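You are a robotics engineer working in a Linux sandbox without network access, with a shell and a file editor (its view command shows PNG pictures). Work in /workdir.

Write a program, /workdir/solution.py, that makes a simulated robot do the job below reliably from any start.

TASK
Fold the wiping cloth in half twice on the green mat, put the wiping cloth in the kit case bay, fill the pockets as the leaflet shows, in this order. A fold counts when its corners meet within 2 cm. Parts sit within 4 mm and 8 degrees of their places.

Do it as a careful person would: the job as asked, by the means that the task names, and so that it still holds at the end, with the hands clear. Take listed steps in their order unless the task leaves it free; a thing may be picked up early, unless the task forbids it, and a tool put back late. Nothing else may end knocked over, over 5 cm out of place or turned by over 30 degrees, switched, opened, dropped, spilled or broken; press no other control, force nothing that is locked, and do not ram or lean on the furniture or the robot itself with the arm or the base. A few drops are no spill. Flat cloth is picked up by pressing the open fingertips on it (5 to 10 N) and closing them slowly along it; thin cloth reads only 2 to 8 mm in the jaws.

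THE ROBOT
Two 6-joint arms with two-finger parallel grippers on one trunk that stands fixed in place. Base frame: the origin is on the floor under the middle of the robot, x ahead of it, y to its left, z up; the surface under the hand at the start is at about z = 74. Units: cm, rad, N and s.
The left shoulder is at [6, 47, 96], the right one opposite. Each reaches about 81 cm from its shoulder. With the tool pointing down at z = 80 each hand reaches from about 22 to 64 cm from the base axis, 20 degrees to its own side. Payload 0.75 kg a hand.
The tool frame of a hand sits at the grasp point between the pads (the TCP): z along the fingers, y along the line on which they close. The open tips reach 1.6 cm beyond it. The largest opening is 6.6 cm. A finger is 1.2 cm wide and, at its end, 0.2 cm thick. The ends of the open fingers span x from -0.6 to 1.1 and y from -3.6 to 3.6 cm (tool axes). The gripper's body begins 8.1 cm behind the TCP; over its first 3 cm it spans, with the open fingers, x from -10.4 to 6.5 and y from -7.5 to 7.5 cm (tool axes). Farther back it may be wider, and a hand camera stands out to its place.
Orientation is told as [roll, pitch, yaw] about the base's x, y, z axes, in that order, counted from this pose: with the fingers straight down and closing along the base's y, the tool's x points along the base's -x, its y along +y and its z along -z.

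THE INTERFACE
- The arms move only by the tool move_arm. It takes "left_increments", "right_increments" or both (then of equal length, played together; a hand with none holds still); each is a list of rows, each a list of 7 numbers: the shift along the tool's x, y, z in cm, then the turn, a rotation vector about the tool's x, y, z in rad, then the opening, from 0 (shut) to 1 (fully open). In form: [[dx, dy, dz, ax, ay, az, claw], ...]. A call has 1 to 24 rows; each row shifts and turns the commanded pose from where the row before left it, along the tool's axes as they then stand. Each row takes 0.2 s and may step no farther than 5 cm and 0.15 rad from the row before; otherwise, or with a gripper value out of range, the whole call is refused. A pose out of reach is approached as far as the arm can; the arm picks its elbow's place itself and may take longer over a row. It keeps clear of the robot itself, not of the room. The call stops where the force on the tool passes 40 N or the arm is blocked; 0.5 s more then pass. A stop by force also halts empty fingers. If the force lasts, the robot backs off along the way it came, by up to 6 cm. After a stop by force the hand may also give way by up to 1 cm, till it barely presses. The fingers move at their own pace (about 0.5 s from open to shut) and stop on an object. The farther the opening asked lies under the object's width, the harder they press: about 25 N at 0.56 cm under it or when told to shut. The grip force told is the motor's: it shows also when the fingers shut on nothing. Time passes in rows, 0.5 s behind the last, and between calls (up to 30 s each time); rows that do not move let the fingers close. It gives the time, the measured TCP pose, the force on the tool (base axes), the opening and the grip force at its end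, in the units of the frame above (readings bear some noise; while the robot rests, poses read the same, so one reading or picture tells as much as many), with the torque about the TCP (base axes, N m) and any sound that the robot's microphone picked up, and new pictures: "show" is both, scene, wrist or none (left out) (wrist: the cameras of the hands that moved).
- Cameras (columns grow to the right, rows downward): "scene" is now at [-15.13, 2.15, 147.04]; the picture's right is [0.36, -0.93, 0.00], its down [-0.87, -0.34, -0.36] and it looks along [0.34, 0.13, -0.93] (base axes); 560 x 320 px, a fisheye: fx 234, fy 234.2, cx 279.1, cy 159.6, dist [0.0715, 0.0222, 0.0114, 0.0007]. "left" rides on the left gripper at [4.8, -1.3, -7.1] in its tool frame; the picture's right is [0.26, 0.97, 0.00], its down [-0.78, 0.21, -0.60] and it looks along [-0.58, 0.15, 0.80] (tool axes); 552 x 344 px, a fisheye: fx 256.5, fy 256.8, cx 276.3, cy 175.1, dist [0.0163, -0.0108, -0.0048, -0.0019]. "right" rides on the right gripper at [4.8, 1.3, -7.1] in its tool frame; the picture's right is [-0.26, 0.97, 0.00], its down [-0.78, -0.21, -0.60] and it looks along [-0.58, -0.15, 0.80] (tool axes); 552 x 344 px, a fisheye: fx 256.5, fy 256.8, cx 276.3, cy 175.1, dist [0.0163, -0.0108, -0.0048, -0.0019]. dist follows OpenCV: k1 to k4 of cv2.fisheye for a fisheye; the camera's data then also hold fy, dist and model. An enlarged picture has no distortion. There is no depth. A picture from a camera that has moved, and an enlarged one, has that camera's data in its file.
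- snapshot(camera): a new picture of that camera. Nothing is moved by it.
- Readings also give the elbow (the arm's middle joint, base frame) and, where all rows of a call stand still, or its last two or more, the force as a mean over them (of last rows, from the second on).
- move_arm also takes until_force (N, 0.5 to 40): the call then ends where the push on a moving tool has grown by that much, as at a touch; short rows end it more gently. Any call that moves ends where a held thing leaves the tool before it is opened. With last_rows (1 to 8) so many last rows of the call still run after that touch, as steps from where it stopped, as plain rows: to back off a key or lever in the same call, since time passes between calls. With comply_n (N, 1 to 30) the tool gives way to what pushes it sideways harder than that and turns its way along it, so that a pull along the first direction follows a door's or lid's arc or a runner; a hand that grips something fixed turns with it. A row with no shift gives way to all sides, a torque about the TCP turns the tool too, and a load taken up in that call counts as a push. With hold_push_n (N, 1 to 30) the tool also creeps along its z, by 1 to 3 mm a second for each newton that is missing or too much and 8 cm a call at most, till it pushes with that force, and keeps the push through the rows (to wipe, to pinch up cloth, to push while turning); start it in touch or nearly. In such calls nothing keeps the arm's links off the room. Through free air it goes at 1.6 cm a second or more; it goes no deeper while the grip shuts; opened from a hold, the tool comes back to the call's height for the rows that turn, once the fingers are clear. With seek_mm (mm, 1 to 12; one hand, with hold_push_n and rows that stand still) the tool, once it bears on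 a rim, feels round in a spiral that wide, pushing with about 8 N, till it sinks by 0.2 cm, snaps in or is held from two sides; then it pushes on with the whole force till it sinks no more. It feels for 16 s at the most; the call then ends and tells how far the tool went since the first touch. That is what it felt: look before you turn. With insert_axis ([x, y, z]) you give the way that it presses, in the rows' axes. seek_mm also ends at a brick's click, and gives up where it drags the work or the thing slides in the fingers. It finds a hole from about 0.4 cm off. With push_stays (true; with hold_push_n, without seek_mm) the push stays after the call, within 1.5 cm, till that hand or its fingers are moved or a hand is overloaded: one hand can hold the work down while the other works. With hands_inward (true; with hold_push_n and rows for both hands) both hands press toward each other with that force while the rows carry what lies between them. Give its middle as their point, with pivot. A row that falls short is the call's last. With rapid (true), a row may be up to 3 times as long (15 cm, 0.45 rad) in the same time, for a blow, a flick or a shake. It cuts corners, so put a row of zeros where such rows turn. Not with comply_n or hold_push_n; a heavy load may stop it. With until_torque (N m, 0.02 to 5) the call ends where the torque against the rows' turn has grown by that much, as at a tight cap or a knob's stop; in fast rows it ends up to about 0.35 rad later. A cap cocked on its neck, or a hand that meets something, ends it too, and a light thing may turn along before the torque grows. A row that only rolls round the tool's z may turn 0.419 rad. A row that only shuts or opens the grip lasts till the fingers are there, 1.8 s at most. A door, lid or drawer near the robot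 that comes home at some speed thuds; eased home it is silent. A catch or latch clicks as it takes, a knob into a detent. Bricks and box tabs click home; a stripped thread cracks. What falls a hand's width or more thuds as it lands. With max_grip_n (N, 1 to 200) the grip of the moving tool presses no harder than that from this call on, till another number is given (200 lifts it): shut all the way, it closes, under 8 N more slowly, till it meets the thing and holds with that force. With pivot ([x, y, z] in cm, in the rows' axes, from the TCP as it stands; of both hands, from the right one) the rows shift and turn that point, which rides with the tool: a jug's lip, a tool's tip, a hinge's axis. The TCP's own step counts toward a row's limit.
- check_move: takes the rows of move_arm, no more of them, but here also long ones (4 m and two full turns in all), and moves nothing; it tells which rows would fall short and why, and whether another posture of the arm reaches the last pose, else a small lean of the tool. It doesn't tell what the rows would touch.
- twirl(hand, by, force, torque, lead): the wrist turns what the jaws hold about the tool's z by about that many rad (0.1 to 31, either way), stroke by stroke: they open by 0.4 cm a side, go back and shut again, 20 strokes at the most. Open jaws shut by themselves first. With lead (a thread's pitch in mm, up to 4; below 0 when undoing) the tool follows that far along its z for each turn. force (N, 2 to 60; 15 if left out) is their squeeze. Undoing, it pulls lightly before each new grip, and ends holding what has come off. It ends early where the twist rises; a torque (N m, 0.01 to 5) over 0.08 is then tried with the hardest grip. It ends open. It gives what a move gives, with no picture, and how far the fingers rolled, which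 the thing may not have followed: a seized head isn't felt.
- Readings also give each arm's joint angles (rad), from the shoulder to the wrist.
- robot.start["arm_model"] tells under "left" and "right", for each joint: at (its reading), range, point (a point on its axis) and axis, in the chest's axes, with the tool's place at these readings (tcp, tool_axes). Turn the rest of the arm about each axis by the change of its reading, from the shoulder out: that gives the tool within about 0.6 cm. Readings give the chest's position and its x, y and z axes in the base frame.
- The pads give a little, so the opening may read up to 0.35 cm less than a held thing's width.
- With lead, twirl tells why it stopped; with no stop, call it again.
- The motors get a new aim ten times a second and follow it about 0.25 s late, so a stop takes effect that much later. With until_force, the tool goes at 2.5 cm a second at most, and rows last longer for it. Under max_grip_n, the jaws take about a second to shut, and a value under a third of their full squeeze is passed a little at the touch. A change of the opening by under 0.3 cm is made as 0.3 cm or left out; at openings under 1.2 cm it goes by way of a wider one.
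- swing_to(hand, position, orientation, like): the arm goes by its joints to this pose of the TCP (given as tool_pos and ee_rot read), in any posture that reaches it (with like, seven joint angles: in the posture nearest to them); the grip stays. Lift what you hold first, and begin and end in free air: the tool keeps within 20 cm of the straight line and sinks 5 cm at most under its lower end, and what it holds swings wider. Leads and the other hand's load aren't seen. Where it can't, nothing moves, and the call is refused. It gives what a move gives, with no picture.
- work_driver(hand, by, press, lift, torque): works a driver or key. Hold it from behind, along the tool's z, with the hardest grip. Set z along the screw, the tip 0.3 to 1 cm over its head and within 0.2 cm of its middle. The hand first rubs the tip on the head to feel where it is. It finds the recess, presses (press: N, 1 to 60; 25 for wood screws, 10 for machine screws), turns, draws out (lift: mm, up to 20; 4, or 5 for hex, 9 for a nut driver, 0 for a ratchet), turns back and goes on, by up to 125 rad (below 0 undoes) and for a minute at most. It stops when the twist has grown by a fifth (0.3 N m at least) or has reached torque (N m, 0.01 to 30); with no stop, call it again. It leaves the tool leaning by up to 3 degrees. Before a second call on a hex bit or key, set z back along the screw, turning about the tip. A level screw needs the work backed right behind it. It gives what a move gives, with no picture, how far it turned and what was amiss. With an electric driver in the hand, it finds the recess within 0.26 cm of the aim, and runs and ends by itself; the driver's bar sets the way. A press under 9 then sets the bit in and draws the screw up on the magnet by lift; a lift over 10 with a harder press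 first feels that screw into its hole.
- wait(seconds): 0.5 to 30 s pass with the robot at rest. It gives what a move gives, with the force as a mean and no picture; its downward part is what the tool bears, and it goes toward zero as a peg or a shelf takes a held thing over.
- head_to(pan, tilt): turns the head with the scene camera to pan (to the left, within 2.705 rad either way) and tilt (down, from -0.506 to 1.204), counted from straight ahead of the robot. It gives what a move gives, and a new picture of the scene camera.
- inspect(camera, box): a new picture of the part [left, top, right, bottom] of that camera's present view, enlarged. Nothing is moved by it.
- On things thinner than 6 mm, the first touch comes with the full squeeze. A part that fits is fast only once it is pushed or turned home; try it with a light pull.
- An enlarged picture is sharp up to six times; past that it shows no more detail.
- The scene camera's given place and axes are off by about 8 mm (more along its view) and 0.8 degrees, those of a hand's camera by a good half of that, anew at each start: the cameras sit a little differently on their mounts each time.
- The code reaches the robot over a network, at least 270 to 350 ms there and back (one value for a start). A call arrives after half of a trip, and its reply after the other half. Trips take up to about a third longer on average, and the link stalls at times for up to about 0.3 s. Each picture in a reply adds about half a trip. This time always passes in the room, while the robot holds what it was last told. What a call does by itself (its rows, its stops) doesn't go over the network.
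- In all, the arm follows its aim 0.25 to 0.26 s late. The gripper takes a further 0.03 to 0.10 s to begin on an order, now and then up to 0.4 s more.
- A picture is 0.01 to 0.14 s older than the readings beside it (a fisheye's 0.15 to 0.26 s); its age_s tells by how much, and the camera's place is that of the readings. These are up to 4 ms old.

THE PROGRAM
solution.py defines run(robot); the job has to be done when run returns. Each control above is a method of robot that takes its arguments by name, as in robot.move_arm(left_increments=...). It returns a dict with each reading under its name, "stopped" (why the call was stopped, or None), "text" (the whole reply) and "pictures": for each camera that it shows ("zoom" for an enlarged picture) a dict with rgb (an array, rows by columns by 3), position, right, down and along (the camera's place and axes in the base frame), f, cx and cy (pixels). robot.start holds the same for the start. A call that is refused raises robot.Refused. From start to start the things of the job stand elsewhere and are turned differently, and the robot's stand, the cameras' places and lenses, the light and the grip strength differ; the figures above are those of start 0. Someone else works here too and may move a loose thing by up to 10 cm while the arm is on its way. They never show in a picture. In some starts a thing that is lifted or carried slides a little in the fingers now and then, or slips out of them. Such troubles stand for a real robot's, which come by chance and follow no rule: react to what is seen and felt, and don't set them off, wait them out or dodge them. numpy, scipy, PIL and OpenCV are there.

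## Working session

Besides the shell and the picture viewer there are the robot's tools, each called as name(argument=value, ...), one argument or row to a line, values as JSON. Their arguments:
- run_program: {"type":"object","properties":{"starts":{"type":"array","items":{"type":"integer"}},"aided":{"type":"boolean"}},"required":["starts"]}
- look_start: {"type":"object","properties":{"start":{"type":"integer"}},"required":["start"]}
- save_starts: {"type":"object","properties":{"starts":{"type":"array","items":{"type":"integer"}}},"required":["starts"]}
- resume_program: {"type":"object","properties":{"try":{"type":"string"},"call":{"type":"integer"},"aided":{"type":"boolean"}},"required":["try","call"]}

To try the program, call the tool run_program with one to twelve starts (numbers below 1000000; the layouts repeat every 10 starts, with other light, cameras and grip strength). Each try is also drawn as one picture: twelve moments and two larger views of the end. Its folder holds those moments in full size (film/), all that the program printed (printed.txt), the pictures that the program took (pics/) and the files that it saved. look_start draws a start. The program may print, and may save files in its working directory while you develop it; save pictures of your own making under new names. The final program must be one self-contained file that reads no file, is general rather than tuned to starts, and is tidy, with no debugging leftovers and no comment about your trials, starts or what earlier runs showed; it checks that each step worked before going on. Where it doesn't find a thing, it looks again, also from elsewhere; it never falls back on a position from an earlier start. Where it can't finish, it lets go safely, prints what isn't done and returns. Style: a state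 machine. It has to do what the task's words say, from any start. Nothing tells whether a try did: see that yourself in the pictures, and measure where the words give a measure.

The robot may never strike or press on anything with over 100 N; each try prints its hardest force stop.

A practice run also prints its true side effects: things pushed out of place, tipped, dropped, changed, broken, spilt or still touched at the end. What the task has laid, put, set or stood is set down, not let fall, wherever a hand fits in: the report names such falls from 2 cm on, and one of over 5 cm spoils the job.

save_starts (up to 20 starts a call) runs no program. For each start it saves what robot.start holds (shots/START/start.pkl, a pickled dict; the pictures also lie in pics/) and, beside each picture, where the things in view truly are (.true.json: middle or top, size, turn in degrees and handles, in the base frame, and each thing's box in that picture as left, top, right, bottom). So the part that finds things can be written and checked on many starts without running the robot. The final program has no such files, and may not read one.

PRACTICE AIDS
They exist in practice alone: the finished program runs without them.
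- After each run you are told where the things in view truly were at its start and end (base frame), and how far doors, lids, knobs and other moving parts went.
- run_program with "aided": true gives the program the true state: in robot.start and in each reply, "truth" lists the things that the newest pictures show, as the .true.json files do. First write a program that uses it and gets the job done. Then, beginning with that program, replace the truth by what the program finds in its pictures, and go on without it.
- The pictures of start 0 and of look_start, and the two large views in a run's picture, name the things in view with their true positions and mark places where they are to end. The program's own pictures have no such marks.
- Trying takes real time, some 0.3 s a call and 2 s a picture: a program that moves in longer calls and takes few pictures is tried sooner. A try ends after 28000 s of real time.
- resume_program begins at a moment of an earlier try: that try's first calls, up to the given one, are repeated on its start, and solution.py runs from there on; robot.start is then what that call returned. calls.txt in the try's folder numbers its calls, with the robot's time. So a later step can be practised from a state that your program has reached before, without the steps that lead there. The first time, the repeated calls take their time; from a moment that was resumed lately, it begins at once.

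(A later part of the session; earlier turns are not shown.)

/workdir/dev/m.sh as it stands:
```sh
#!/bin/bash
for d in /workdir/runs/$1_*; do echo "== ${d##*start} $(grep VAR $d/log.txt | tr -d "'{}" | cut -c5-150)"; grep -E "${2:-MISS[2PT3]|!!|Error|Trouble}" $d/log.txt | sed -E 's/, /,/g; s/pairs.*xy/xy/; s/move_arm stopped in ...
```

run_program(
  starts=[721,732,743,755,766,777,788,799,800,811,822,833],
  aided=true,
)

```text
start 721: the program ran to its end; ended at 50 s after 30 calls; force stops 0; side effects: kit cloth is still touched; picture: runs/032_start721/film.png
truly, at the start (base frame, cm): wiping cloth middle [48.6, -0.1, 74.1], its own corners [[30.6, 15.3, 74.1], [33.2, -16.9, 74.1], [65.5, -14.9, 74.1], [62.9, 17.3, 74.1]], 100% lying open; green mat top [48.5, 0.0, 74.0], turned -90.0 degrees; kit case bay top [41.4, -34.6, 74.4], turned -110.0 degrees; kit case middle [46.9, -36.6, 76.0], turned -110.0 degrees; air duster can middle [58.2, 45.7, 78.8], turned 67.0 degrees; swab tube middle [27.6, 26.1, 78.2], turned 11.0 degrees; solvent bottle middle [38.5, 38.1, 78.2], turned -166.0 degrees; grease stick middle [49.1, 36.4, 77.7], turned -159.0 degrees; wipes box middle [48.0, 29.0, 76.9], turned 17.0 degrees; ferrule cleaner middle [68.4, 27.1, 78.0], turned -70.0 degrees; eye loupe middle [55.3, 38.1, 76.5], turned -148.0 degrees; dust cap pot middle [63.0, 27.1, 76.5], turned -57.0 degrees
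truly, at the end (base frame, cm): wiping cloth middle [48.6, 1.7, 74.6], its own corners [[33.2, 17.1, 74.1], [34.5, -15.3, 74.1], [66.2, -11.1, 74.1], [58.0, 20.1, 74.1]], 92% lying open; green mat top [48.5, 0.0, 74.0], turned -90.0 degrees; kit case bay top [41.4, -34.6, 74.4], turned -110.0 degrees; kit case middle [46.9, -36.6, 76.0], turned -110.0 degrees; air duster can middle [58.2, 45.7, 78.8], turned 67.0 degrees; swab tube middle [27.6, 26.1, 78.2], turned 11.0 degrees; solvent bottle middle [38.5, 38.1, 78.2], turned -166.0 degrees; grease stick middle [49.1, 36.4, 77.7], turned -159.0 degrees; wipes box middle [48.0, 29.0, 76.9], turned 17.0 degrees; ferrule cleaner middle [68.4, 27.1, 78.0], turned -70.0 degrees; eye loupe middle [55.3, 38.1, 76.5], turned -148.0 degrees; dust cap pot middle [63.0, 27.1, 76.5], turned -57.0 degrees; leaflet middle [80.2, -20.1, 87.3], turned -96.0 degrees

start 732: the program ran to its end; ended at 59 s after 30 calls; force stops 0; side effects: kit cloth is still touched; picture: runs/032_start732/film.png
truly, at the start (base frame, cm): wiping cloth middle [46.5, 2.5, 74.1], its own corners [[28.0, 17.2, 74.1], [31.8, -14.9, 74.1], [63.9, -11.7, 74.1], [60.1, 20.4, 74.1]], 100% lying open; green mat top [48.5, 0.0, 74.0], turned -90.0 degrees; kit case bay top [45.9, -32.8, 74.4], turned -87.0 degrees; kit case middle [51.8, -32.4, 76.0], turned -87.0 degrees; air duster can middle [33.8, 42.9, 78.8], turned 108.0 degrees; swab tube middle [44.9, 26.8, 78.2], turned 20.0 degrees; solvent bottle middle [50.8, 31.5, 78.2], turned 27.0 degrees; grease stick middle [67.7, 42.3, 77.7], turned 81.0 degrees; wipes box middle [47.7, 41.3, 76.9], turned -134.0 degrees; ferrule cleaner middle [68.7, 27.5, 78.0], turned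 110.0 degrees; eye loupe middle [54.2, 44.1, 76.5], turned -32.0 degrees; dust cap pot middle [31.2, 31.9, 76.5], turned -146.0 degrees
truly, at the end (base frame, cm): wiping cloth middle [46.4, 4.7, 74.6], its own corners [[30.4, 19.4, 74.1], [32.9, -12.8, 74.1], [64.5, -7.5, 74.1], [55.1, 23.5, 74.1]], 93% lying open; green mat top [48.5, 0.0, 74.0], turned -90.0 degrees; kit case bay top [45.9, -32.8, 74.4], turned -87.0 degrees; kit case middle [51.8, -32.4, 76.0], turned -87.0 degrees; air duster can middle [33.8, 42.9, 78.8], turned 108.0 degrees; swab tube middle [44.9, 26.8, 78.2], turned 20.0 degrees; solvent bottle middle [50.8, 31.5, 78.2], turned 27.0 degrees; wipes box middle [47.7, 41.3, 76.9], turned -134.0 degrees; ferrule cleaner middle [68.7, 27.5, 78.0], turned 110.0 degrees; eye loupe middle [54.2, 44.1, 76.5], turned -32.0 degrees; dust cap pot middle [31.2, 31.9, 76.5], turned -146.0 degrees; leaflet middle [81.1, -18.3, 87.3], turned -93.0 degrees

start 743: the program ran to its end; ended at 250 s after 117 calls; force stops 0; side effects: none; picture: runs/032_start743/film.png
truly, at the start (base frame, cm): wiping cloth middle [39.8, 6.1, 74.1], its own corners [[24.3, 23.9, 74.1], [22.4, -8.4, 74.1], [54.5, -10.9, 74.1], [56.5, 21.3, 74.1]], 100% lying open; green mat top [43.5, 5.0, 74.0], turned -90.0 degrees; kit case bay top [40.2, -36.2, 74.4], turned -89.0 degrees; kit case middle [46.1, -36.2, 76.0], turned -89.0 degrees; air duster can middle [51.9, 37.9, 78.8], turned -20.0 degrees; swab tube middle [30.0, 34.2, 78.2], turned 108.0 degrees; solvent bottle middle [65.4, 30.3, 78.2], turned 106.0 degrees; grease stick middle [59.5, 32.1, 77.7], turned -95.0 degrees; wipes box middle [35.9, 50.6, 76.9], turned -119.0 degrees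; ferrule cleaner middle [23.8, 36.1, 78.0], turned 35.0 degrees; eye loupe middle [42.4, 40.3, 76.5], turned 45.0 degrees; dust cap pot middle [68.0, 43.3, 76.5], turned 7.0 degrees
truly, at the end (base frame, cm): wiping cloth middle [39.3, -36.0, 75.2], its own corners [[47.5, -27.5, 74.5], [40.8, -25.9, 76.6], [44.3, -35.0, 74.5], [49.8, -31.2, 74.5]], 32% lying open; green mat top [43.5, 5.0, 74.0], turned -90.0 degrees; kit case bay top [40.2, -37.5, 74.4], turned -88.0 degrees; kit case middle [46.1, -37.3, 76.0], turned -88.0 degrees; air duster can middle [51.9, 37.9, 78.8], turned -20.0 degrees; swab tube middle [30.0, 34.2, 78.2], turned 108.0 degrees; solvent bottle middle [65.4, 30.3, 78.2], turned 106.0 degrees; grease stick middle [59.5, 32.1, 77.7], turned -95.0 degrees; wipes box middle [35.9, 50.6, 76.9], turned -119.0 degrees; ferrule cleaner middle [23.8, 36.1, 78.0], turned 35.0 degrees; eye loupe middle [42.4, 40.3, 76.5], turned 45.0 degrees; dust cap pot middle [68.0, 43.3, 76.5], turned 7.0 degrees; black coax jumper middle [29.1, -54.0, 74.3]; black coax plug middle [37.7, -56.4, 74.7], turned 85.0 degrees; black coax plug middle [37.7, -51.6, 74.7], turned 86.0 degrees; yellow coax plug middle [45.3, -56.4, 74.7], turned -91.0 degrees

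start 755: the program ran to its end; ended at 233 s after 114 calls; force stops 0; side effects: none; picture: runs/032_start755/film.png
truly, at the start (base frame, cm): wiping cloth middle [51.0, 3.8, 74.1], its own corners [[34.1, 20.3, 74.1], [34.7, -12.0, 74.1], [67.0, -12.1, 74.1], [66.5, 20.2, 74.1]], 100% lying open; green mat top [48.5, 0.0, 74.0], turned -90.0 degrees; kit case bay top [45.5, -30.7, 74.4], turned -175.0 degrees; kit case middle [46.0, -36.6, 76.0], turned -175.0 degrees; air duster can middle [63.5, 35.5, 78.8], turned 47.0 degrees; swab tube middle [46.2, 27.2, 78.2], turned -122.0 degrees; solvent bottle middle [68.9, 28.1, 78.2], turned 156.0 degrees; grease stick middle [70.5, 36.6, 77.7], turned -84.0 degrees; wipes box middle [50.7, 36.4, 76.9], turned 174.0 degrees; ferrule cleaner middle [32.8, 40.3, 78.0], turned -67.0 degrees; eye loupe middle [73.7, 21.3, 76.5], turned -116.0 degrees; dust cap pot middle [35.2, 29.7, 76.5], turned 148.0 degrees
truly, at the end (base frame, cm): wiping cloth middle [40.7, -2.9, 74.8], its own corners [[46.3, 9.1, 74.1], [45.2, 2.5, 74.1], [52.4, -4.4, 74.4], [52.1, 1.4, 74.1]], 33% lying open; green mat top [48.5, 0.0, 74.0], turned -90.0 degrees; kit case bay top [44.7, -32.5, 74.4], turned -177.0 degrees; kit case middle [45.1, -38.4, 76.0], turned -177.0 degrees; air duster can middle [63.5, 35.5, 78.8], turned 47.0 degrees; swab tube middle [46.2, 27.2, 78.2], turned -122.0 degrees; solvent bottle middle [68.9, 28.1, 78.2], turned 156.0 degrees; grease stick middle [70.5, 36.6, 77.7], turned -84.0 degrees; wipes box middle [50.7, 36.4, 76.9], turned 174.0 degrees; ferrule cleaner middle [32.8, 40.3, 78.0], turned -67.0 degrees; eye loupe middle [73.7, 21.3, 76.5], turned -116.0 degrees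; dust cap pot middle [35.2, 29.7, 76.5], turned 148.0 degrees; black coax jumper middle [34.1, -59.0, 74.3]; black coax plug middle [42.7, -56.6, 74.7], turned 86.0 degrees; black coax plug middle [42.7, -61.4, 74.7], turned 85.0 degrees; yellow coax plug middle [50.3, -56.6, 74.7], turned -93.0 degrees

start 766: the program ran to its end; ended at 242 s after 114 calls; force stops 1, the hardest at 50 N; side effects: none; picture: runs/032_start766/film.png
truly, at the start (base frame, cm): wiping cloth middle [43.2, 8.7, 74.1], its own corners [[24.7, 23.4, 74.1], [28.5, -8.7, 74.1], [60.6, -5.4, 74.1], [56.8, 26.6, 74.1]], 100% lying open; green mat top [43.5, 5.0, 74.0], turned -90.0 degrees; kit case bay top [38.0, -32.7, 74.4], turned -91.0 degrees; kit case middle [43.9, -32.8, 76.0], turned -91.0 degrees; air duster can middle [29.5, 54.3, 78.8], turned -9.0 degrees; swab tube middle [46.1, 38.1, 78.2], turned -157.0 degrees; solvent bottle middle [63.3, 42.7, 78.2], turned -18.0 degrees; grease stick middle [50.5, 29.3, 77.7], turned -138.0 degrees; wipes box middle [54.1, 36.0, 76.9], turned -44.0 degrees; ferrule cleaner middle [27.6, 43.0, 78.0], turned -79.0 degrees; eye loupe middle [36.3, 33.0, 76.5], turned 168.0 degrees; dust cap pot middle [27.9, 32.9, 76.5], turned 120.0 degrees; leaflet middle [72.6, -17.7, 87.3], turned -90.0 degrees
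truly, at the end (base frame, cm): wiping cloth middle [35.9, -34.4, 75.3], its own corners [[35.8, -21.1, 74.5], [36.4, -23.7, 74.8], [46.4, -31.2, 74.5], [44.3, -27.6, 74.5]], 31% lying open; green mat top [43.5, 5.0, 74.0], turned -90.0 degrees; kit case bay top [36.6, -30.6, 74.4], turned -98.0 degrees; kit case middle [42.4, -31.4, 76.0], turned -98.0 degrees; air duster can middle [29.5, 54.3, 78.8], turned -9.0 degrees; swab tube middle [46.1, 38.1, 78.2], turned -157.0 degrees; solvent bottle middle [63.3, 42.7, 78.2], turned -18.0 degrees; grease stick middle [50.5, 29.3, 77.7], turned -138.0 degrees; wipes box middle [54.1, 36.0, 76.9], turned -44.0 degrees; ferrule cleaner middle [27.6, 43.0, 78.0], turned -79.0 degrees; eye loupe middle [36.3, 33.0, 76.5], turned 168.0 degrees; dust cap pot middle [27.9, 32.9, 76.5], turned 120.0 degrees; black coax jumper middle [29.1, -54.0, 74.3]; black coax plug middle [37.7, -56.4, 74.7], turned 85.0 degrees; black coax plug middle [37.7, -51.6, 74.7], turned 86.0 degrees; yellow coax plug middle [45.3, -56.4, 74.7], turned -91.0 degrees

start 777: the program ran to its end; ended at 241 s after 114 calls; force stops 0; side effects: none; picture: runs/032_start777/film.png
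truly, at the start (base frame, cm): wiping cloth middle [43.6, 4.9, 74.1], its own corners [[25.6, 20.4, 74.1], [28.3, -11.9, 74.1], [60.5, -9.9, 74.1], [57.9, 22.3, 74.1]], 100% lying open; green mat top [43.5, 5.0, 74.0], turned -90.0 degrees; kit case bay top [32.6, -28.8, 74.4], turned -83.0 degrees; kit case middle [38.5, -28.1, 76.0], turned -83.0 degrees; air duster can middle [67.7, 31.7, 78.8], turned 178.0 degrees; swab tube middle [55.0, 39.2, 78.2], turned 94.0 degrees; solvent bottle middle [62.0, 41.6, 78.2], turned -97.0 degrees; grease stick middle [45.6, 43.5, 77.7], turned -135.0 degrees; wipes box middle [23.9, 32.2, 76.9], turned 119.0 degrees; ferrule cleaner middle [22.7, 38.9, 78.0], turned 66.0 degrees; eye loupe middle [36.2, 40.8, 76.5], turned 111.0 degrees; dust cap pot middle [40.3, 29.4, 76.5], turned 153.0 degrees; leaflet middle [71.1, -24.3, 87.3], turned -90.0 degrees
truly, at the end (base frame, cm): wiping cloth middle [31.9, -30.8, 74.9], its own corners [[35.0, -21.0, 74.9], [32.9, -22.2, 75.6], [39.0, -20.5, 74.6], [40.4, -23.6, 74.6]], 31% lying open; green mat top [43.5, 5.0, 74.0], turned -90.0 degrees; kit case bay top [32.4, -29.9, 74.4], turned -81.0 degrees; kit case middle [38.2, -29.0, 76.0], turned -81.0 degrees; air duster can middle [67.7, 31.7, 78.8], turned 178.0 degrees; swab tube middle [55.0, 39.2, 78.2], turned 94.0 degrees; solvent bottle middle [62.0, 41.6, 78.2], turned -97.0 degrees; grease stick middle [45.6, 43.5, 77.7], turned -135.0 degrees; wipes box middle [23.9, 32.2, 76.9], turned 119.0 degrees; ferrule cleaner middle [22.7, 38.9, 78.0], turned 66.0 degrees; eye loupe middle [36.2, 40.8, 76.5], turned 111.0 degrees; dust cap pot middle [40.3, 29.4, 76.5], turned 153.0 degrees; black coax jumper middle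 [29.1, -54.0, 74.3]; black coax plug middle [37.7, -56.4, 74.7], turned 85.0 degrees; black coax plug middle [37.7, -51.6, 74.7], turned 86.0 degrees; yellow coax plug middle [45.3, -56.4, 74.7], turned -91.0 degrees

start 788: the program ran to its end; ended at 143 s after 71 calls; force stops 0; side effects: none; picture: runs/032_start788/film.png
truly, at the start (base frame, cm): wiping cloth middle [48.6, -0.1, 74.1], its own corners [[30.6, 15.3, 74.1], [33.2, -16.9, 74.1], [65.5, -14.9, 74.1], [62.9, 17.3, 74.1]], 100% lying open; green mat top [48.5, 0.0, 74.0], turned -90.0 degrees; kit case bay top [41.8, -32.9, 74.4], turned -96.0 degrees; kit case middle [47.6, -33.5, 76.0], turned -96.0 degrees; air duster can middle [44.8, 29.6, 78.8], turned 157.0 degrees; swab tube middle [57.2, 37.9, 78.2], turned 38.0 degrees; solvent bottle middle [71.9, 23.8, 78.2], turned -29.0 degrees; grease stick middle [65.0, 27.0, 77.7], turned -102.0 degrees; wipes box middle [45.1, 46.9, 76.9], turned 16.0 degrees; ferrule cleaner middle [29.2, 33.0, 78.0], turned -178.0 degrees; eye loupe middle [36.5, 38.9, 76.5], turned -155.0 degrees; dust cap pot middle [30.0, 27.2, 76.5], turned 41.0 degrees
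truly, at the end (base frame, cm): wiping cloth middle [41.6, 3.6, 74.9], its own corners [[52.2, 5.3, 74.1], [49.0, 3.2, 74.1], [41.1, -11.5, 74.2], [46.0, -9.3, 74.1]], 41% lying open; green mat top [48.5, 0.0, 74.0], turned -90.0 degrees; kit case bay top [41.8, -32.9, 74.4], turned -96.0 degrees; kit case middle [47.6, -33.5, 76.0], turned -96.0 degrees; air duster can middle [44.8, 29.6, 78.8], turned 157.0 degrees; swab tube middle [57.2, 37.9, 78.2], turned 38.0 degrees; solvent bottle middle [71.9, 23.8, 78.2], turned -29.0 degrees; grease stick middle [65.0, 27.0, 77.7], turned -102.0 degrees; wipes box middle [45.1, 46.9, 76.9], turned 16.0 degrees; ferrule cleaner middle [29.2, 33.0, 78.0], turned -178.0 degrees; eye loupe middle [36.5, 38.9, 76.5], turned -155.0 degrees; dust cap pot middle [30.0, 27.2, 76.5], turned 41.0 degrees; black coax plug middle [42.7, -56.6, 74.7], turned 86.0 degrees; black coax jumper middle [34.1, -59.0, 74.3]; yellow coax plug middle [50.3, -56.6, 74.7], turned -93.0 degrees; black coax plug middle [42.7, -61.4, 74.7], turned 85.0 degrees
if c: third(rig,c)
          ~~~~~^^^^^^^
  File "solution.py", line 786, in third
    twist(rig,c.centre,goal,wrap(heading(to)-heading(c.axis(-AHEAD))))
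    ~~~~~^^^^^^^^^^^^^^^^^^^^^^^^^^^^^^^^^^^^^^^^^^^^^^^^^^^^^^^^^^^^^
  File "solution.py", line 646, in twist
    plan.append((tipped(tip, tilt(out, arm.lean_for([tip], R, out)) @ R), FULL_GAP))
                                       ~~~~~~~~~~~~^^^^^^^^^^^^^^^
  File "solution.py", line 224, in lean_for
    raise Trouble(f"the {self.name} hand cannot reach {np.round(tips[0])}")
<run_path>.Trouble: the right hand cannot reach [42.  3. 75.]

start 799: the program ran to its end; ended at 235 s after 114 calls; force stops 0; side effects: none; picture: runs/032_start799/film.png
truly, at the start (base frame, cm): wiping cloth middle [44.6, -0.9, 74.1], its own corners [[30.2, 17.8, 74.1], [26.3, -14.3, 74.1], [58.3, -18.8, 74.1], [62.2, 13.3, 74.1]], 100% lying open; green mat top [48.5, 0.0, 74.0], turned -90.0 degrees; kit case bay top [42.6, -38.0, 74.4], turned -76.0 degrees; kit case middle [48.4, -36.5, 76.0], turned -76.0 degrees; air duster can middle [40.0, 27.9, 78.8], turned 179.0 degrees; swab tube middle [34.0, 39.7, 78.2], turned -139.0 degrees; solvent bottle middle [31.2, 33.3, 78.2], turned 16.0 degrees; grease stick middle [50.8, 37.9, 77.7], turned -91.0 degrees; wipes box middle [58.6, 46.1, 76.9], turned -178.0 degrees; ferrule cleaner middle [54.2, 30.2, 78.0], turned -49.0 degrees; eye loupe middle [75.5, 21.2, 76.5], turned -29.0 degrees; dust cap pot middle [40.5, 35.8, 76.5], turned -48.0 degrees
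truly, at the end (base frame, cm): wiping cloth middle [42.6, -41.6, 74.9], its own corners [[45.5, -30.0, 74.5], [48.6, -33.2, 74.5], [52.0, -35.1, 74.5], [48.8, -32.9, 74.7]], 30% lying open; green mat top [48.5, 0.0, 74.0], turned -90.0 degrees; kit case bay top [43.3, -39.0, 74.4], turned -75.0 degrees; kit case middle [49.0, -37.5, 76.0], turned -75.0 degrees; air duster can middle [40.0, 27.9, 78.8], turned 179.0 degrees; swab tube middle [34.0, 39.7, 78.2], turned -139.0 degrees; solvent bottle middle [31.2, 33.3, 78.2], turned 16.0 degrees; grease stick middle [50.8, 37.9, 77.7], turned -91.0 degrees; wipes box middle [58.6, 46.1, 76.9], turned -178.0 degrees; ferrule cleaner middle [54.2, 30.2, 78.0], turned -49.0 degrees; eye loupe middle [75.5, 21.2, 76.5], turned -29.0 degrees; dust cap pot middle [40.5, 35.8, 76.5], turned -48.0 degrees; black coax jumper middle [34.1, -59.0, 74.3]; black coax plug middle [42.7, -56.6, 74.7], turned 86.0 degrees; black coax plug middle [42.7, -61.4, 74.7], turned 85.0 degrees; yellow coax plug middle [50.3, -56.6, 74.7], turned -93.0 degrees

start 800: the program ran to its end; ended at 156 s after 71 calls; force stops 0; side effects: none; picture: runs/032_start800/film.png
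truly, at the start (base frame, cm): wiping cloth middle [48.6, 9.9, 74.1], its own corners [[30.6, 25.4, 74.1], [33.3, -6.9, 74.1], [65.5, -4.9, 74.1], [62.9, 27.3, 74.1]], 100% lying open; green mat top [48.5, 10.0, 74.0], turned -90.0 degrees; kit case bay top [52.5, -25.7, 74.4], turned 86.0 degrees; kit case middle [46.6, -25.3, 76.0], turned 86.0 degrees; air duster can middle [72.6, 31.2, 78.8], turned -16.0 degrees; swab tube middle [32.3, 37.9, 78.2], turned -21.0 degrees; solvent bottle middle [58.7, 54.8, 78.2], turned -72.0 degrees; grease stick middle [49.1, 57.6, 77.7], turned 135.0 degrees; wipes box middle [37.7, 56.0, 76.9], turned -66.0 degrees; ferrule cleaner middle [59.5, 42.1, 78.0], turned 2.0 degrees; eye loupe middle [31.7, 58.3, 76.5], turned 137.0 degrees; dust cap pot middle [51.2, 33.6, 76.5], turned 147.0 degrees
truly, at the end (base frame, cm): wiping cloth middle [44.8, 12.1, 74.9], its own corners [[57.6, 17.6, 74.1], [45.4, 16.3, 74.1], [49.3, 1.5, 74.1], [49.4, 0.2, 74.3]], 36% lying open; green mat top [48.5, 10.0, 74.0], turned -90.0 degrees; kit case bay top [52.5, -25.7, 74.4], turned 86.0 degrees; kit case middle [46.6, -25.3, 76.0], turned 86.0 degrees; air duster can middle [72.6, 31.2, 78.8], turned -16.0 degrees; swab tube middle [32.3, 37.9, 78.2], turned -21.0 degrees; solvent bottle middle [58.7, 54.8, 78.2], turned -72.0 degrees; grease stick middle [49.1, 57.6, 77.7], turned 135.0 degrees; wipes box middle [37.7, 56.0, 76.9], turned -66.0 degrees; ferrule cleaner middle [59.5, 42.1, 78.0], turned 2.0 degrees; eye loupe middle [31.7, 58.3, 76.5], turned 137.0 degrees; dust cap pot middle [51.2, 33.6, 76.5], turned 147.0 degrees; black coax plug middle [42.7, -46.6, 74.7], turned 86.0 degrees; black coax jumper middle [34.1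, -49.0, 74.3]; black coax plug middle [42.7, -51.4, 74.7], turned 85.0 degrees; yellow coax plug middle [50.3, -46.6, 74.7], turned -93.0 degrees
if c: third(rig,c)
          ~~~~~^^^^^^^
  File "solution.py", line 786, in third
    twist(rig,c.centre,goal,wrap(heading(to)-heading(c.axis(-AHEAD))))
    ~~~~~^^^^^^^^^^^^^^^^^^^^^^^^^^^^^^^^^^^^^^^^^^^^^^^^^^^^^^^^^^^^^
  File "solution.py", line 646, in twist
    plan.append((tipped(tip, tilt(out, arm.lean_for([tip], R, out)) @ R), FULL_GAP))
                                       ~~~~~~~~~~~~^^^^^^^^^^^^^^^
  File "solution.py", line 224, in lean_for
    raise Trouble(f"the {self.name} hand cannot reach {np.round(tips[0])}")
<run_path>.Trouble: the right hand cannot reach [46. 11. 75.]

start 811: the program ran to its end; ended at 241 s after 114 calls; force stops 0; side effects: none; picture: runs/032_start811/film.png
truly, at the start (base frame, cm): wiping cloth middle [48.6, -0.1, 74.1], its own corners [[30.6, 15.3, 74.1], [33.2, -16.9, 74.1], [65.5, -14.9, 74.1], [62.9, 17.3, 74.1]], 100% lying open; green mat top [48.5, 0.0, 74.0], turned -90.0 degrees; kit case bay top [41.4, -34.6, 74.4], turned -110.0 degrees; kit case middle [46.9, -36.6, 76.0], turned -110.0 degrees; air duster can middle [58.2, 45.7, 78.8], turned 67.0 degrees; swab tube middle [27.6, 26.1, 78.2], turned 11.0 degrees; solvent bottle middle [38.5, 38.1, 78.2], turned -166.0 degrees; grease stick middle [49.1, 36.4, 77.7], turned -159.0 degrees; wipes box middle [48.0, 29.0, 76.9], turned 17.0 degrees; ferrule cleaner middle [68.4, 27.1, 78.0], turned -70.0 degrees; eye loupe middle [55.3, 38.1, 76.5], turned -148.0 degrees; dust cap pot middle [63.0, 27.1, 76.5], turned -57.0 degrees
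truly, at the end (base frame, cm): wiping cloth middle [43.6, -2.5, 74.6], its own corners [[45.7, 10.7, 74.1], [42.4, 5.5, 74.3], [55.6, -1.0, 74.2], [56.1, -2.4, 74.1]], 35% lying open; green mat top [48.5, 0.0, 74.0], turned -90.0 degrees; kit case bay top [39.4, -34.6, 74.4], turned -110.0 degrees; kit case middle [44.9, -36.7, 76.0], turned -110.0 degrees; air duster can middle [58.2, 45.7, 78.8], turned 67.0 degrees; swab tube middle [27.6, 26.1, 78.2], turned 11.0 degrees; solvent bottle middle [38.5, 38.1, 78.2], turned -166.0 degrees; grease stick middle [49.1, 36.4, 77.7], turned -159.0 degrees; wipes box middle [48.0, 29.0, 76.9], turned 17.0 degrees; ferrule cleaner middle [68.4, 27.1, 78.0], turned -70.0 degrees; eye loupe middle [55.3, 38.1, 76.5], turned -148.0 degrees; dust cap pot middle [63.0, 27.1, 76.5], turned -57.0 degrees; black coax jumper middle [34.1, -59.0, 74.3]; black coax plug middle [42.7, -56.6, 74.7], turned 86.0 degrees; black coax plug middle [42.7, -61.4, 74.7], turned 85.0 degrees; yellow coax plug middle [50.3, -56.6, 74.7], turned -93.0 degrees

start 822: the program ran to its end; ended at 251 s after 115 calls; force stops 1, the hardest at 40 N; side effects: none; picture: runs/032_start822/film.png
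truly, at the start (base frame, cm): wiping cloth middle [46.5, 2.5, 74.1], its own corners [[28.0, 17.2, 74.1], [31.8, -14.9, 74.1], [63.9, -11.7, 74.1], [60.1, 20.4, 74.1]], 100% lying open; green mat top [48.5, 0.0, 74.0], turned -90.0 degrees; kit case bay top [45.9, -32.8, 74.4], turned -87.0 degrees; kit case middle [51.8, -32.4, 76.0], turned -87.0 degrees; air duster can middle [33.8, 42.9, 78.8], turned 108.0 degrees; swab tube middle [44.9, 26.8, 78.2], turned 20.0 degrees; solvent bottle middle [50.8, 31.5, 78.2], turned 27.0 degrees; grease stick middle [67.7, 42.3, 77.7], turned 81.0 degrees; wipes box middle [47.7, 41.3, 76.9], turned -134.0 degrees; ferrule cleaner middle [68.7, 27.5, 78.0], turned 110.0 degrees; eye loupe middle [54.2, 44.1, 76.5], turned -32.0 degrees; dust cap pot middle [31.2, 31.9, 76.5], turned -146.0 degrees
truly, at the end (base frame, cm): wiping cloth middle [43.3, -1.0, 74.9], its own corners [[45.0, 12.1, 74.1], [42.0, 6.7, 74.3], [53.4, 3.2, 74.1], [48.8, 8.9, 74.1]], 31% lying open; green mat top [48.5, 0.0, 74.0], turned -90.0 degrees; kit case bay top [46.2, -33.3, 74.4], turned -86.0 degrees; kit case middle [52.1, -32.9, 76.0], turned -86.0 degrees; air duster can middle [33.8, 42.9, 78.8], turned 108.0 degrees; swab tube middle [44.9, 26.8, 78.2], turned 20.0 degrees; solvent bottle middle [50.8, 31.5, 78.2], turned 27.0 degrees; grease stick middle [67.7, 42.3, 77.7], turned 81.0 degrees; wipes box middle [47.7, 41.3, 76.9], turned -134.0 degrees; ferrule cleaner middle [68.7, 27.5, 78.0], turned 110.0 degrees; eye loupe middle [54.2, 44.1, 76.5], turned -32.0 degrees; dust cap pot middle [31.2, 31.9, 76.5], turned -146.0 degrees; black coax jumper middle [34.1, -59.0, 74.3]; black coax plug middle [42.7, -56.6, 74.7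], turned 86.0 degrees; black coax plug middle [42.7, -61.4, 74.7], turned 85.0 degrees; yellow coax plug middle [50.3, -56.6, 74.7], turned -93.0 degrees

start 833: the program ran to its end; ended at 244 s after 114 calls; force stops 0; side effects: none; picture: runs/032_start833/film.png
truly, at the start (base frame, cm): wiping cloth middle [39.8, 6.1, 74.1], its own corners [[24.3, 23.9, 74.1], [22.4, -8.4, 74.1], [54.5, -10.9, 74.1], [56.5, 21.3, 74.1]], 100% lying open; green mat top [43.5, 5.0, 74.0], turned -90.0 degrees; kit case bay top [40.2, -36.2, 74.4], turned -89.0 degrees; kit case middle [46.1, -36.2, 76.0], turned -89.0 degrees; air duster can middle [51.9, 37.9, 78.8], turned -20.0 degrees; swab tube middle [30.0, 34.2, 78.2], turned 108.0 degrees; solvent bottle middle [65.4, 30.3, 78.2], turned 106.0 degrees; grease stick middle [59.5, 32.1, 77.7], turned -95.0 degrees; wipes box middle [35.9, 50.6, 76.9], turned -119.0 degrees; ferrule cleaner middle [23.8, 36.1, 78.0], turned 35.0 degrees; eye loupe middle [42.4, 40.3, 76.5], turned 45.0 degrees; dust cap pot middle [68.0, 43.3, 76.5], turned 7.0 degrees
truly, at the end (base frame, cm): wiping cloth middle [40.4, -38.3, 75.2], its own corners [[43.4, -28.4, 74.9], [42.3, -28.8, 75.5], [46.7, -27.4, 74.5], [46.9, -31.4, 74.7]], 26% lying open; green mat top [43.5, 5.0, 74.0], turned -90.0 degrees; kit case bay top [40.2, -37.3, 74.4], turned -88.0 degrees; kit case middle [46.1, -37.0, 76.0], turned -88.0 degrees; air duster can middle [51.9, 37.9, 78.8], turned -20.0 degrees; swab tube middle [30.0, 34.2, 78.2], turned 108.0 degrees; solvent bottle middle [65.4, 30.3, 78.2], turned 106.0 degrees; grease stick middle [59.5, 32.1, 77.7], turned -95.0 degrees; wipes box middle [35.9, 50.6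, 76.9], turned -119.0 degrees; ferrule cleaner middle [23.8, 36.1, 78.0], turned 35.0 degrees; eye loupe middle [42.4, 40.3, 76.5], turned 45.0 degrees; dust cap pot middle [68.0, 43.3, 76.5], turned 7.0 degrees; black coax jumper middle [29.1, -54.0, 74.3]; black coax plug middle [37.7, -56.4, 74.7], turned 85.0 degrees; black coax plug middle [37.7, -51.6, 74.7], turned 86.0 degrees; yellow coax plug middle [45.3, -56.4, 74.7], turned -91.0 degrees
```

```bash
cd /workdir && dev/m.sh 032 2>&1 | head -150
```

```text
== 721 op2: 4.6, force2: 8, insets: (2.0, 2.3), shift1: 0, spin: 1, arm: 11, leadin: 0, skew1: -0.015, pin: 4.5, under: 2.3, saw: 0, ramp: 0.92
== 732 op2: 6.4, force2: 8, insets: (2.0, 2.3), shift1: 0, spin: 1, arm: 11, leadin: 3, skew1: -0.015, pin: 6, under: 2.3, saw: 0, ramp: 0.92
== 743 op2: 4.6, force2: 16, insets: (2.0, 2.3), shift1: 0, spin: 1, arm: 13, leadin: 5, skew1: -0.015, pin: 4.5, under: 3.2, saw: 0, ramp: 0.92
      !! 57  row 7 (left hand): the held thing left the tool; the commanded pose is now the measured one []
   MISS2 [[4.4,1.6,0.1],[-1.5,7.6,1.5],[-5.1,-6.9,0.4],[2.1,-2.2,0.1]] xy 14.9
   MISST [[4.1,1.9,0.1],[-2.5,7.5,0.4],[-3.9,-7.7,0.4],[2.4,-1.6,0.1]] xy 15.3 -0.37
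   MISS3 [[2.4,-1.9,0.5],[4.0,4.8,2.6],[-5.1,1.3,0.5],[-1.3,-4.2,0.5]] xy 10.4 0.32 case [ 0.  -1.3  0. ]
== 755 op2: 6.4, force2: 16, insets: (2.0, 2.3), shift1: 0, spin: 1, arm: 13, leadin: 0, skew1: -0.015, pin: 6, under: 3.2, saw: 0.7, ramp: 0.92
   MISS2 [[5.7,4.5,0.1],[-0.7,3.8,0.1],[-5.2,-5.3,0.4],[0.1,-3.0,0.1]] xy 14.7
   MISST [[7.0,2.3,0.1],[0.5,3.7,0.1],[-6.7,-3.1,0.5],[-0.9,-3.0,0.1]] xy 14.7 0.12
   MISS3 [[7.2,2.1,0.1],[0.7,3.8,0.1],[-6.8,-2.8,0.4],[-1.0,-3.0,0.1]] xy 14.8 0.33 case [-0.8 -1.8  0. ]
== 766 op2: 4.6, force2: 8, insets: (2.0, 3.2), shift1: 0, spin: 1, arm: 11, leadin: 3, skew1: 0, pin: 4.5, under: 2.3, saw: 0.7, ramp: 0.92
   MISS2 [[6.4,3.8,0.1],[0.2,5.1,1.4],[-7.2,-5.4,0.1],[0.7,-3.5,0.1]] xy 16.4
   MISST [[6.9,1.8,0.1],[1.7,4.6,1.0],[-8.3,-3.0,0.1],[-0.4,-3.4,0.1]] xy 16.0 0.18
      !! 111  row 2 (right hand): the force on the tool passed its limit at 50 N 
   MISS3 [[4.7,5.0,0.5],[2.1,4.4,0.8],[-5.2,-5.8,0.5],[-1.6,-3.6,0.5]] xy 14.6 0.31 case [-1.4  2.1  0. ]
== 777 op2: 6.4, force2: 8, insets: (2.0, 3.2), shift1: 0, spin: 1, arm: 11, leadin: 5, skew1: 0, pin: 6, under: 2.3, saw: 0.7, ramp: 0.92
   MISS2 [[3.8,2.4,0.1],[-1.1,5.6,0.1],[-3.8,-4.6,0.2],[1.0,-3.4,0.1]] xy 10.6
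   MISST [[4.2,1.4,0.1],[0.4,5.6,0.1],[-4.8,-3.5,0.2],[0.2,-3.5,0.1]] xy 10.5 0.06
   MISS3 [[1.0,1.7,0.9],[0.1,3.9,1.6],[1.1,-2.3,0.6],[-2.2,-3.3,0.6]] xy 7.6 0.31 case [-0.2 -1.1  0. ]
== 788 op2: 4.6, force2: 16, insets: (2.0, 3.2), shift1: 0, spin: 1, arm: 13, leadin: 0, skew1: 0, pin: 4.5, under: 3.2, saw: 0, ramp: 0.92
   MISS2 [[5.1,8.4,0.1],[1.9,6.3,0.1],[-6.0,-8.4,0.2],[-1.1,-6.2,0.1]] xy 20.1
       raise Trouble(f"the {self.name} hand cannot reach {np.round(tips[0])}")
   <run_path>.Trouble: the right hand cannot reach [42.  3. 75.]
== 799 op2: 6.4, force2: 16, insets: (2.0, 3.2), shift1: 0, spin: 1, arm: 13, leadin: 3, skew1: 0, pin: 6, under: 3.2, saw: 0, ramp: 0.92
   MISS2 [[3.5,3.1,0.1],[0.0,0.4,0.1],[-3.5,-3.4,0.1],[-0.0,-0.0,0.1]] xy 9.4
   MISST [[3.5,3.0,0.1],[0.1,0.3,0.1],[-3.6,-3.4,0.1],[-0.0,0.1,0.1]] xy 9.5 -0.02
   MISS3 [[3.5,2.4,0.5],[-0.4,0.2,0.5],[-3.0,-2.6,0.5],[-0.1,-0.0,0.7]] xy 8.3 0.3 case [ 0.7 -1.   0. ]
== 800 op2: 4.6, force2: 7, insets: (2.0, 1.2), shift1: 0.8, spin: 1, arm: 11, leadin: 5, skew1: 0.015, pin: 4.5, under: 2.3, saw: 0, ramp: 0.92
   MISS2 [[7.2,8.7,0.1],[-5.0,7.4,0.1],[-1.1,-7.4,0.1],[-1.0,-8.7,0.3]] xy 19.2
       raise Trouble(f"the {self.name} hand cannot reach {np.round(tips[0])}")
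   <run_path>.Trouble: the right hand cannot reach [46. 11. 75.]
== 811 op2: 6.0, force2: 7, insets: (2.0, 1.2), shift1: 0.8, spin: 1, arm: 11, leadin: 0, skew1: 0.015, pin: 6, under: 2.3, saw: 0.7, ramp: 0.92
   MISS2 [[4.9,7.2,0.1],[-1.4,7.9,0.2],[-1.1,-6.9,0.1],[-2.2,-8.1,0.1]] xy 16.9
   MISST [[5.4,6.7,0.1],[-0.5,7.9,0.3],[-1.9,-6.8,0.2],[-3.0,-7.8,0.1]] xy 16.8 -0.06
   MISS3 [[5.6,6.6,0.1],[-0.4,7.9,0.3],[-2.0,-6.7,0.2],[-3.2,-7.7,0.1]] xy 16.7 0.35 case [-2.  0.  0.]
== 822 op2: 4.6, force2: 7, insets: (2.0, 1.6), shift1: 0.8, spin: 1, arm: 13, leadin: 3, skew1: 0.015, pin: 4.5, under: 3.2, saw: 0.7, ramp: 0.92
   MISS2 [[4.8,2.3,0.1],[-0.4,5.5,0.1],[-5.5,-6.1,0.1],[1.1,-1.7,0.1]] xy 13.3
   MISST [[4.6,2.0,0.1],[-0.6,5.1,0.2],[-5.2,-5.7,0.1],[1.1,-1.4,0.1]] xy 12.5 -0.25
      !! 92  row 8 (right hand): the force on the tool passed its limit at 40 N 
   MISS3 [[4.5,2.0,0.1],[-0.7,5.4,0.3],[-4.9,-5.8,0.1],[1.1,-1.6,0.1]] xy 12.2 0.31 case [ 0.3 -0.5  0. ]
== 833 op2: 6.0, force2: 7, insets: (2.0, 1.6), shift1: 0.8, spin: 1, arm: 13, leadin: 5, skew1: 0.015, pin: 6, under: 3.2, saw: 0.7, ramp: 0.92
   MISS2 [[1.6,4.4,0.1],[0.6,3.4,0.4],[-1.9,-4.4,0.1],[-0.2,-3.4,0.1]] xy 9.4
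   MISST [[2.4,3.2,0.1],[0.7,3.0,0.3],[-2.4,-3.6,0.1],[-0.7,-2.6,0.1]] xy 8.4 0.06
   MISS3 [[0.6,1.4,0.9],[0.2,2.5,1.5],[1.6,-1.9,0.5],[-2.4,-2.1,0.7]] xy 5.3 0.26 case [ 0.  -1.1  0. ]
```

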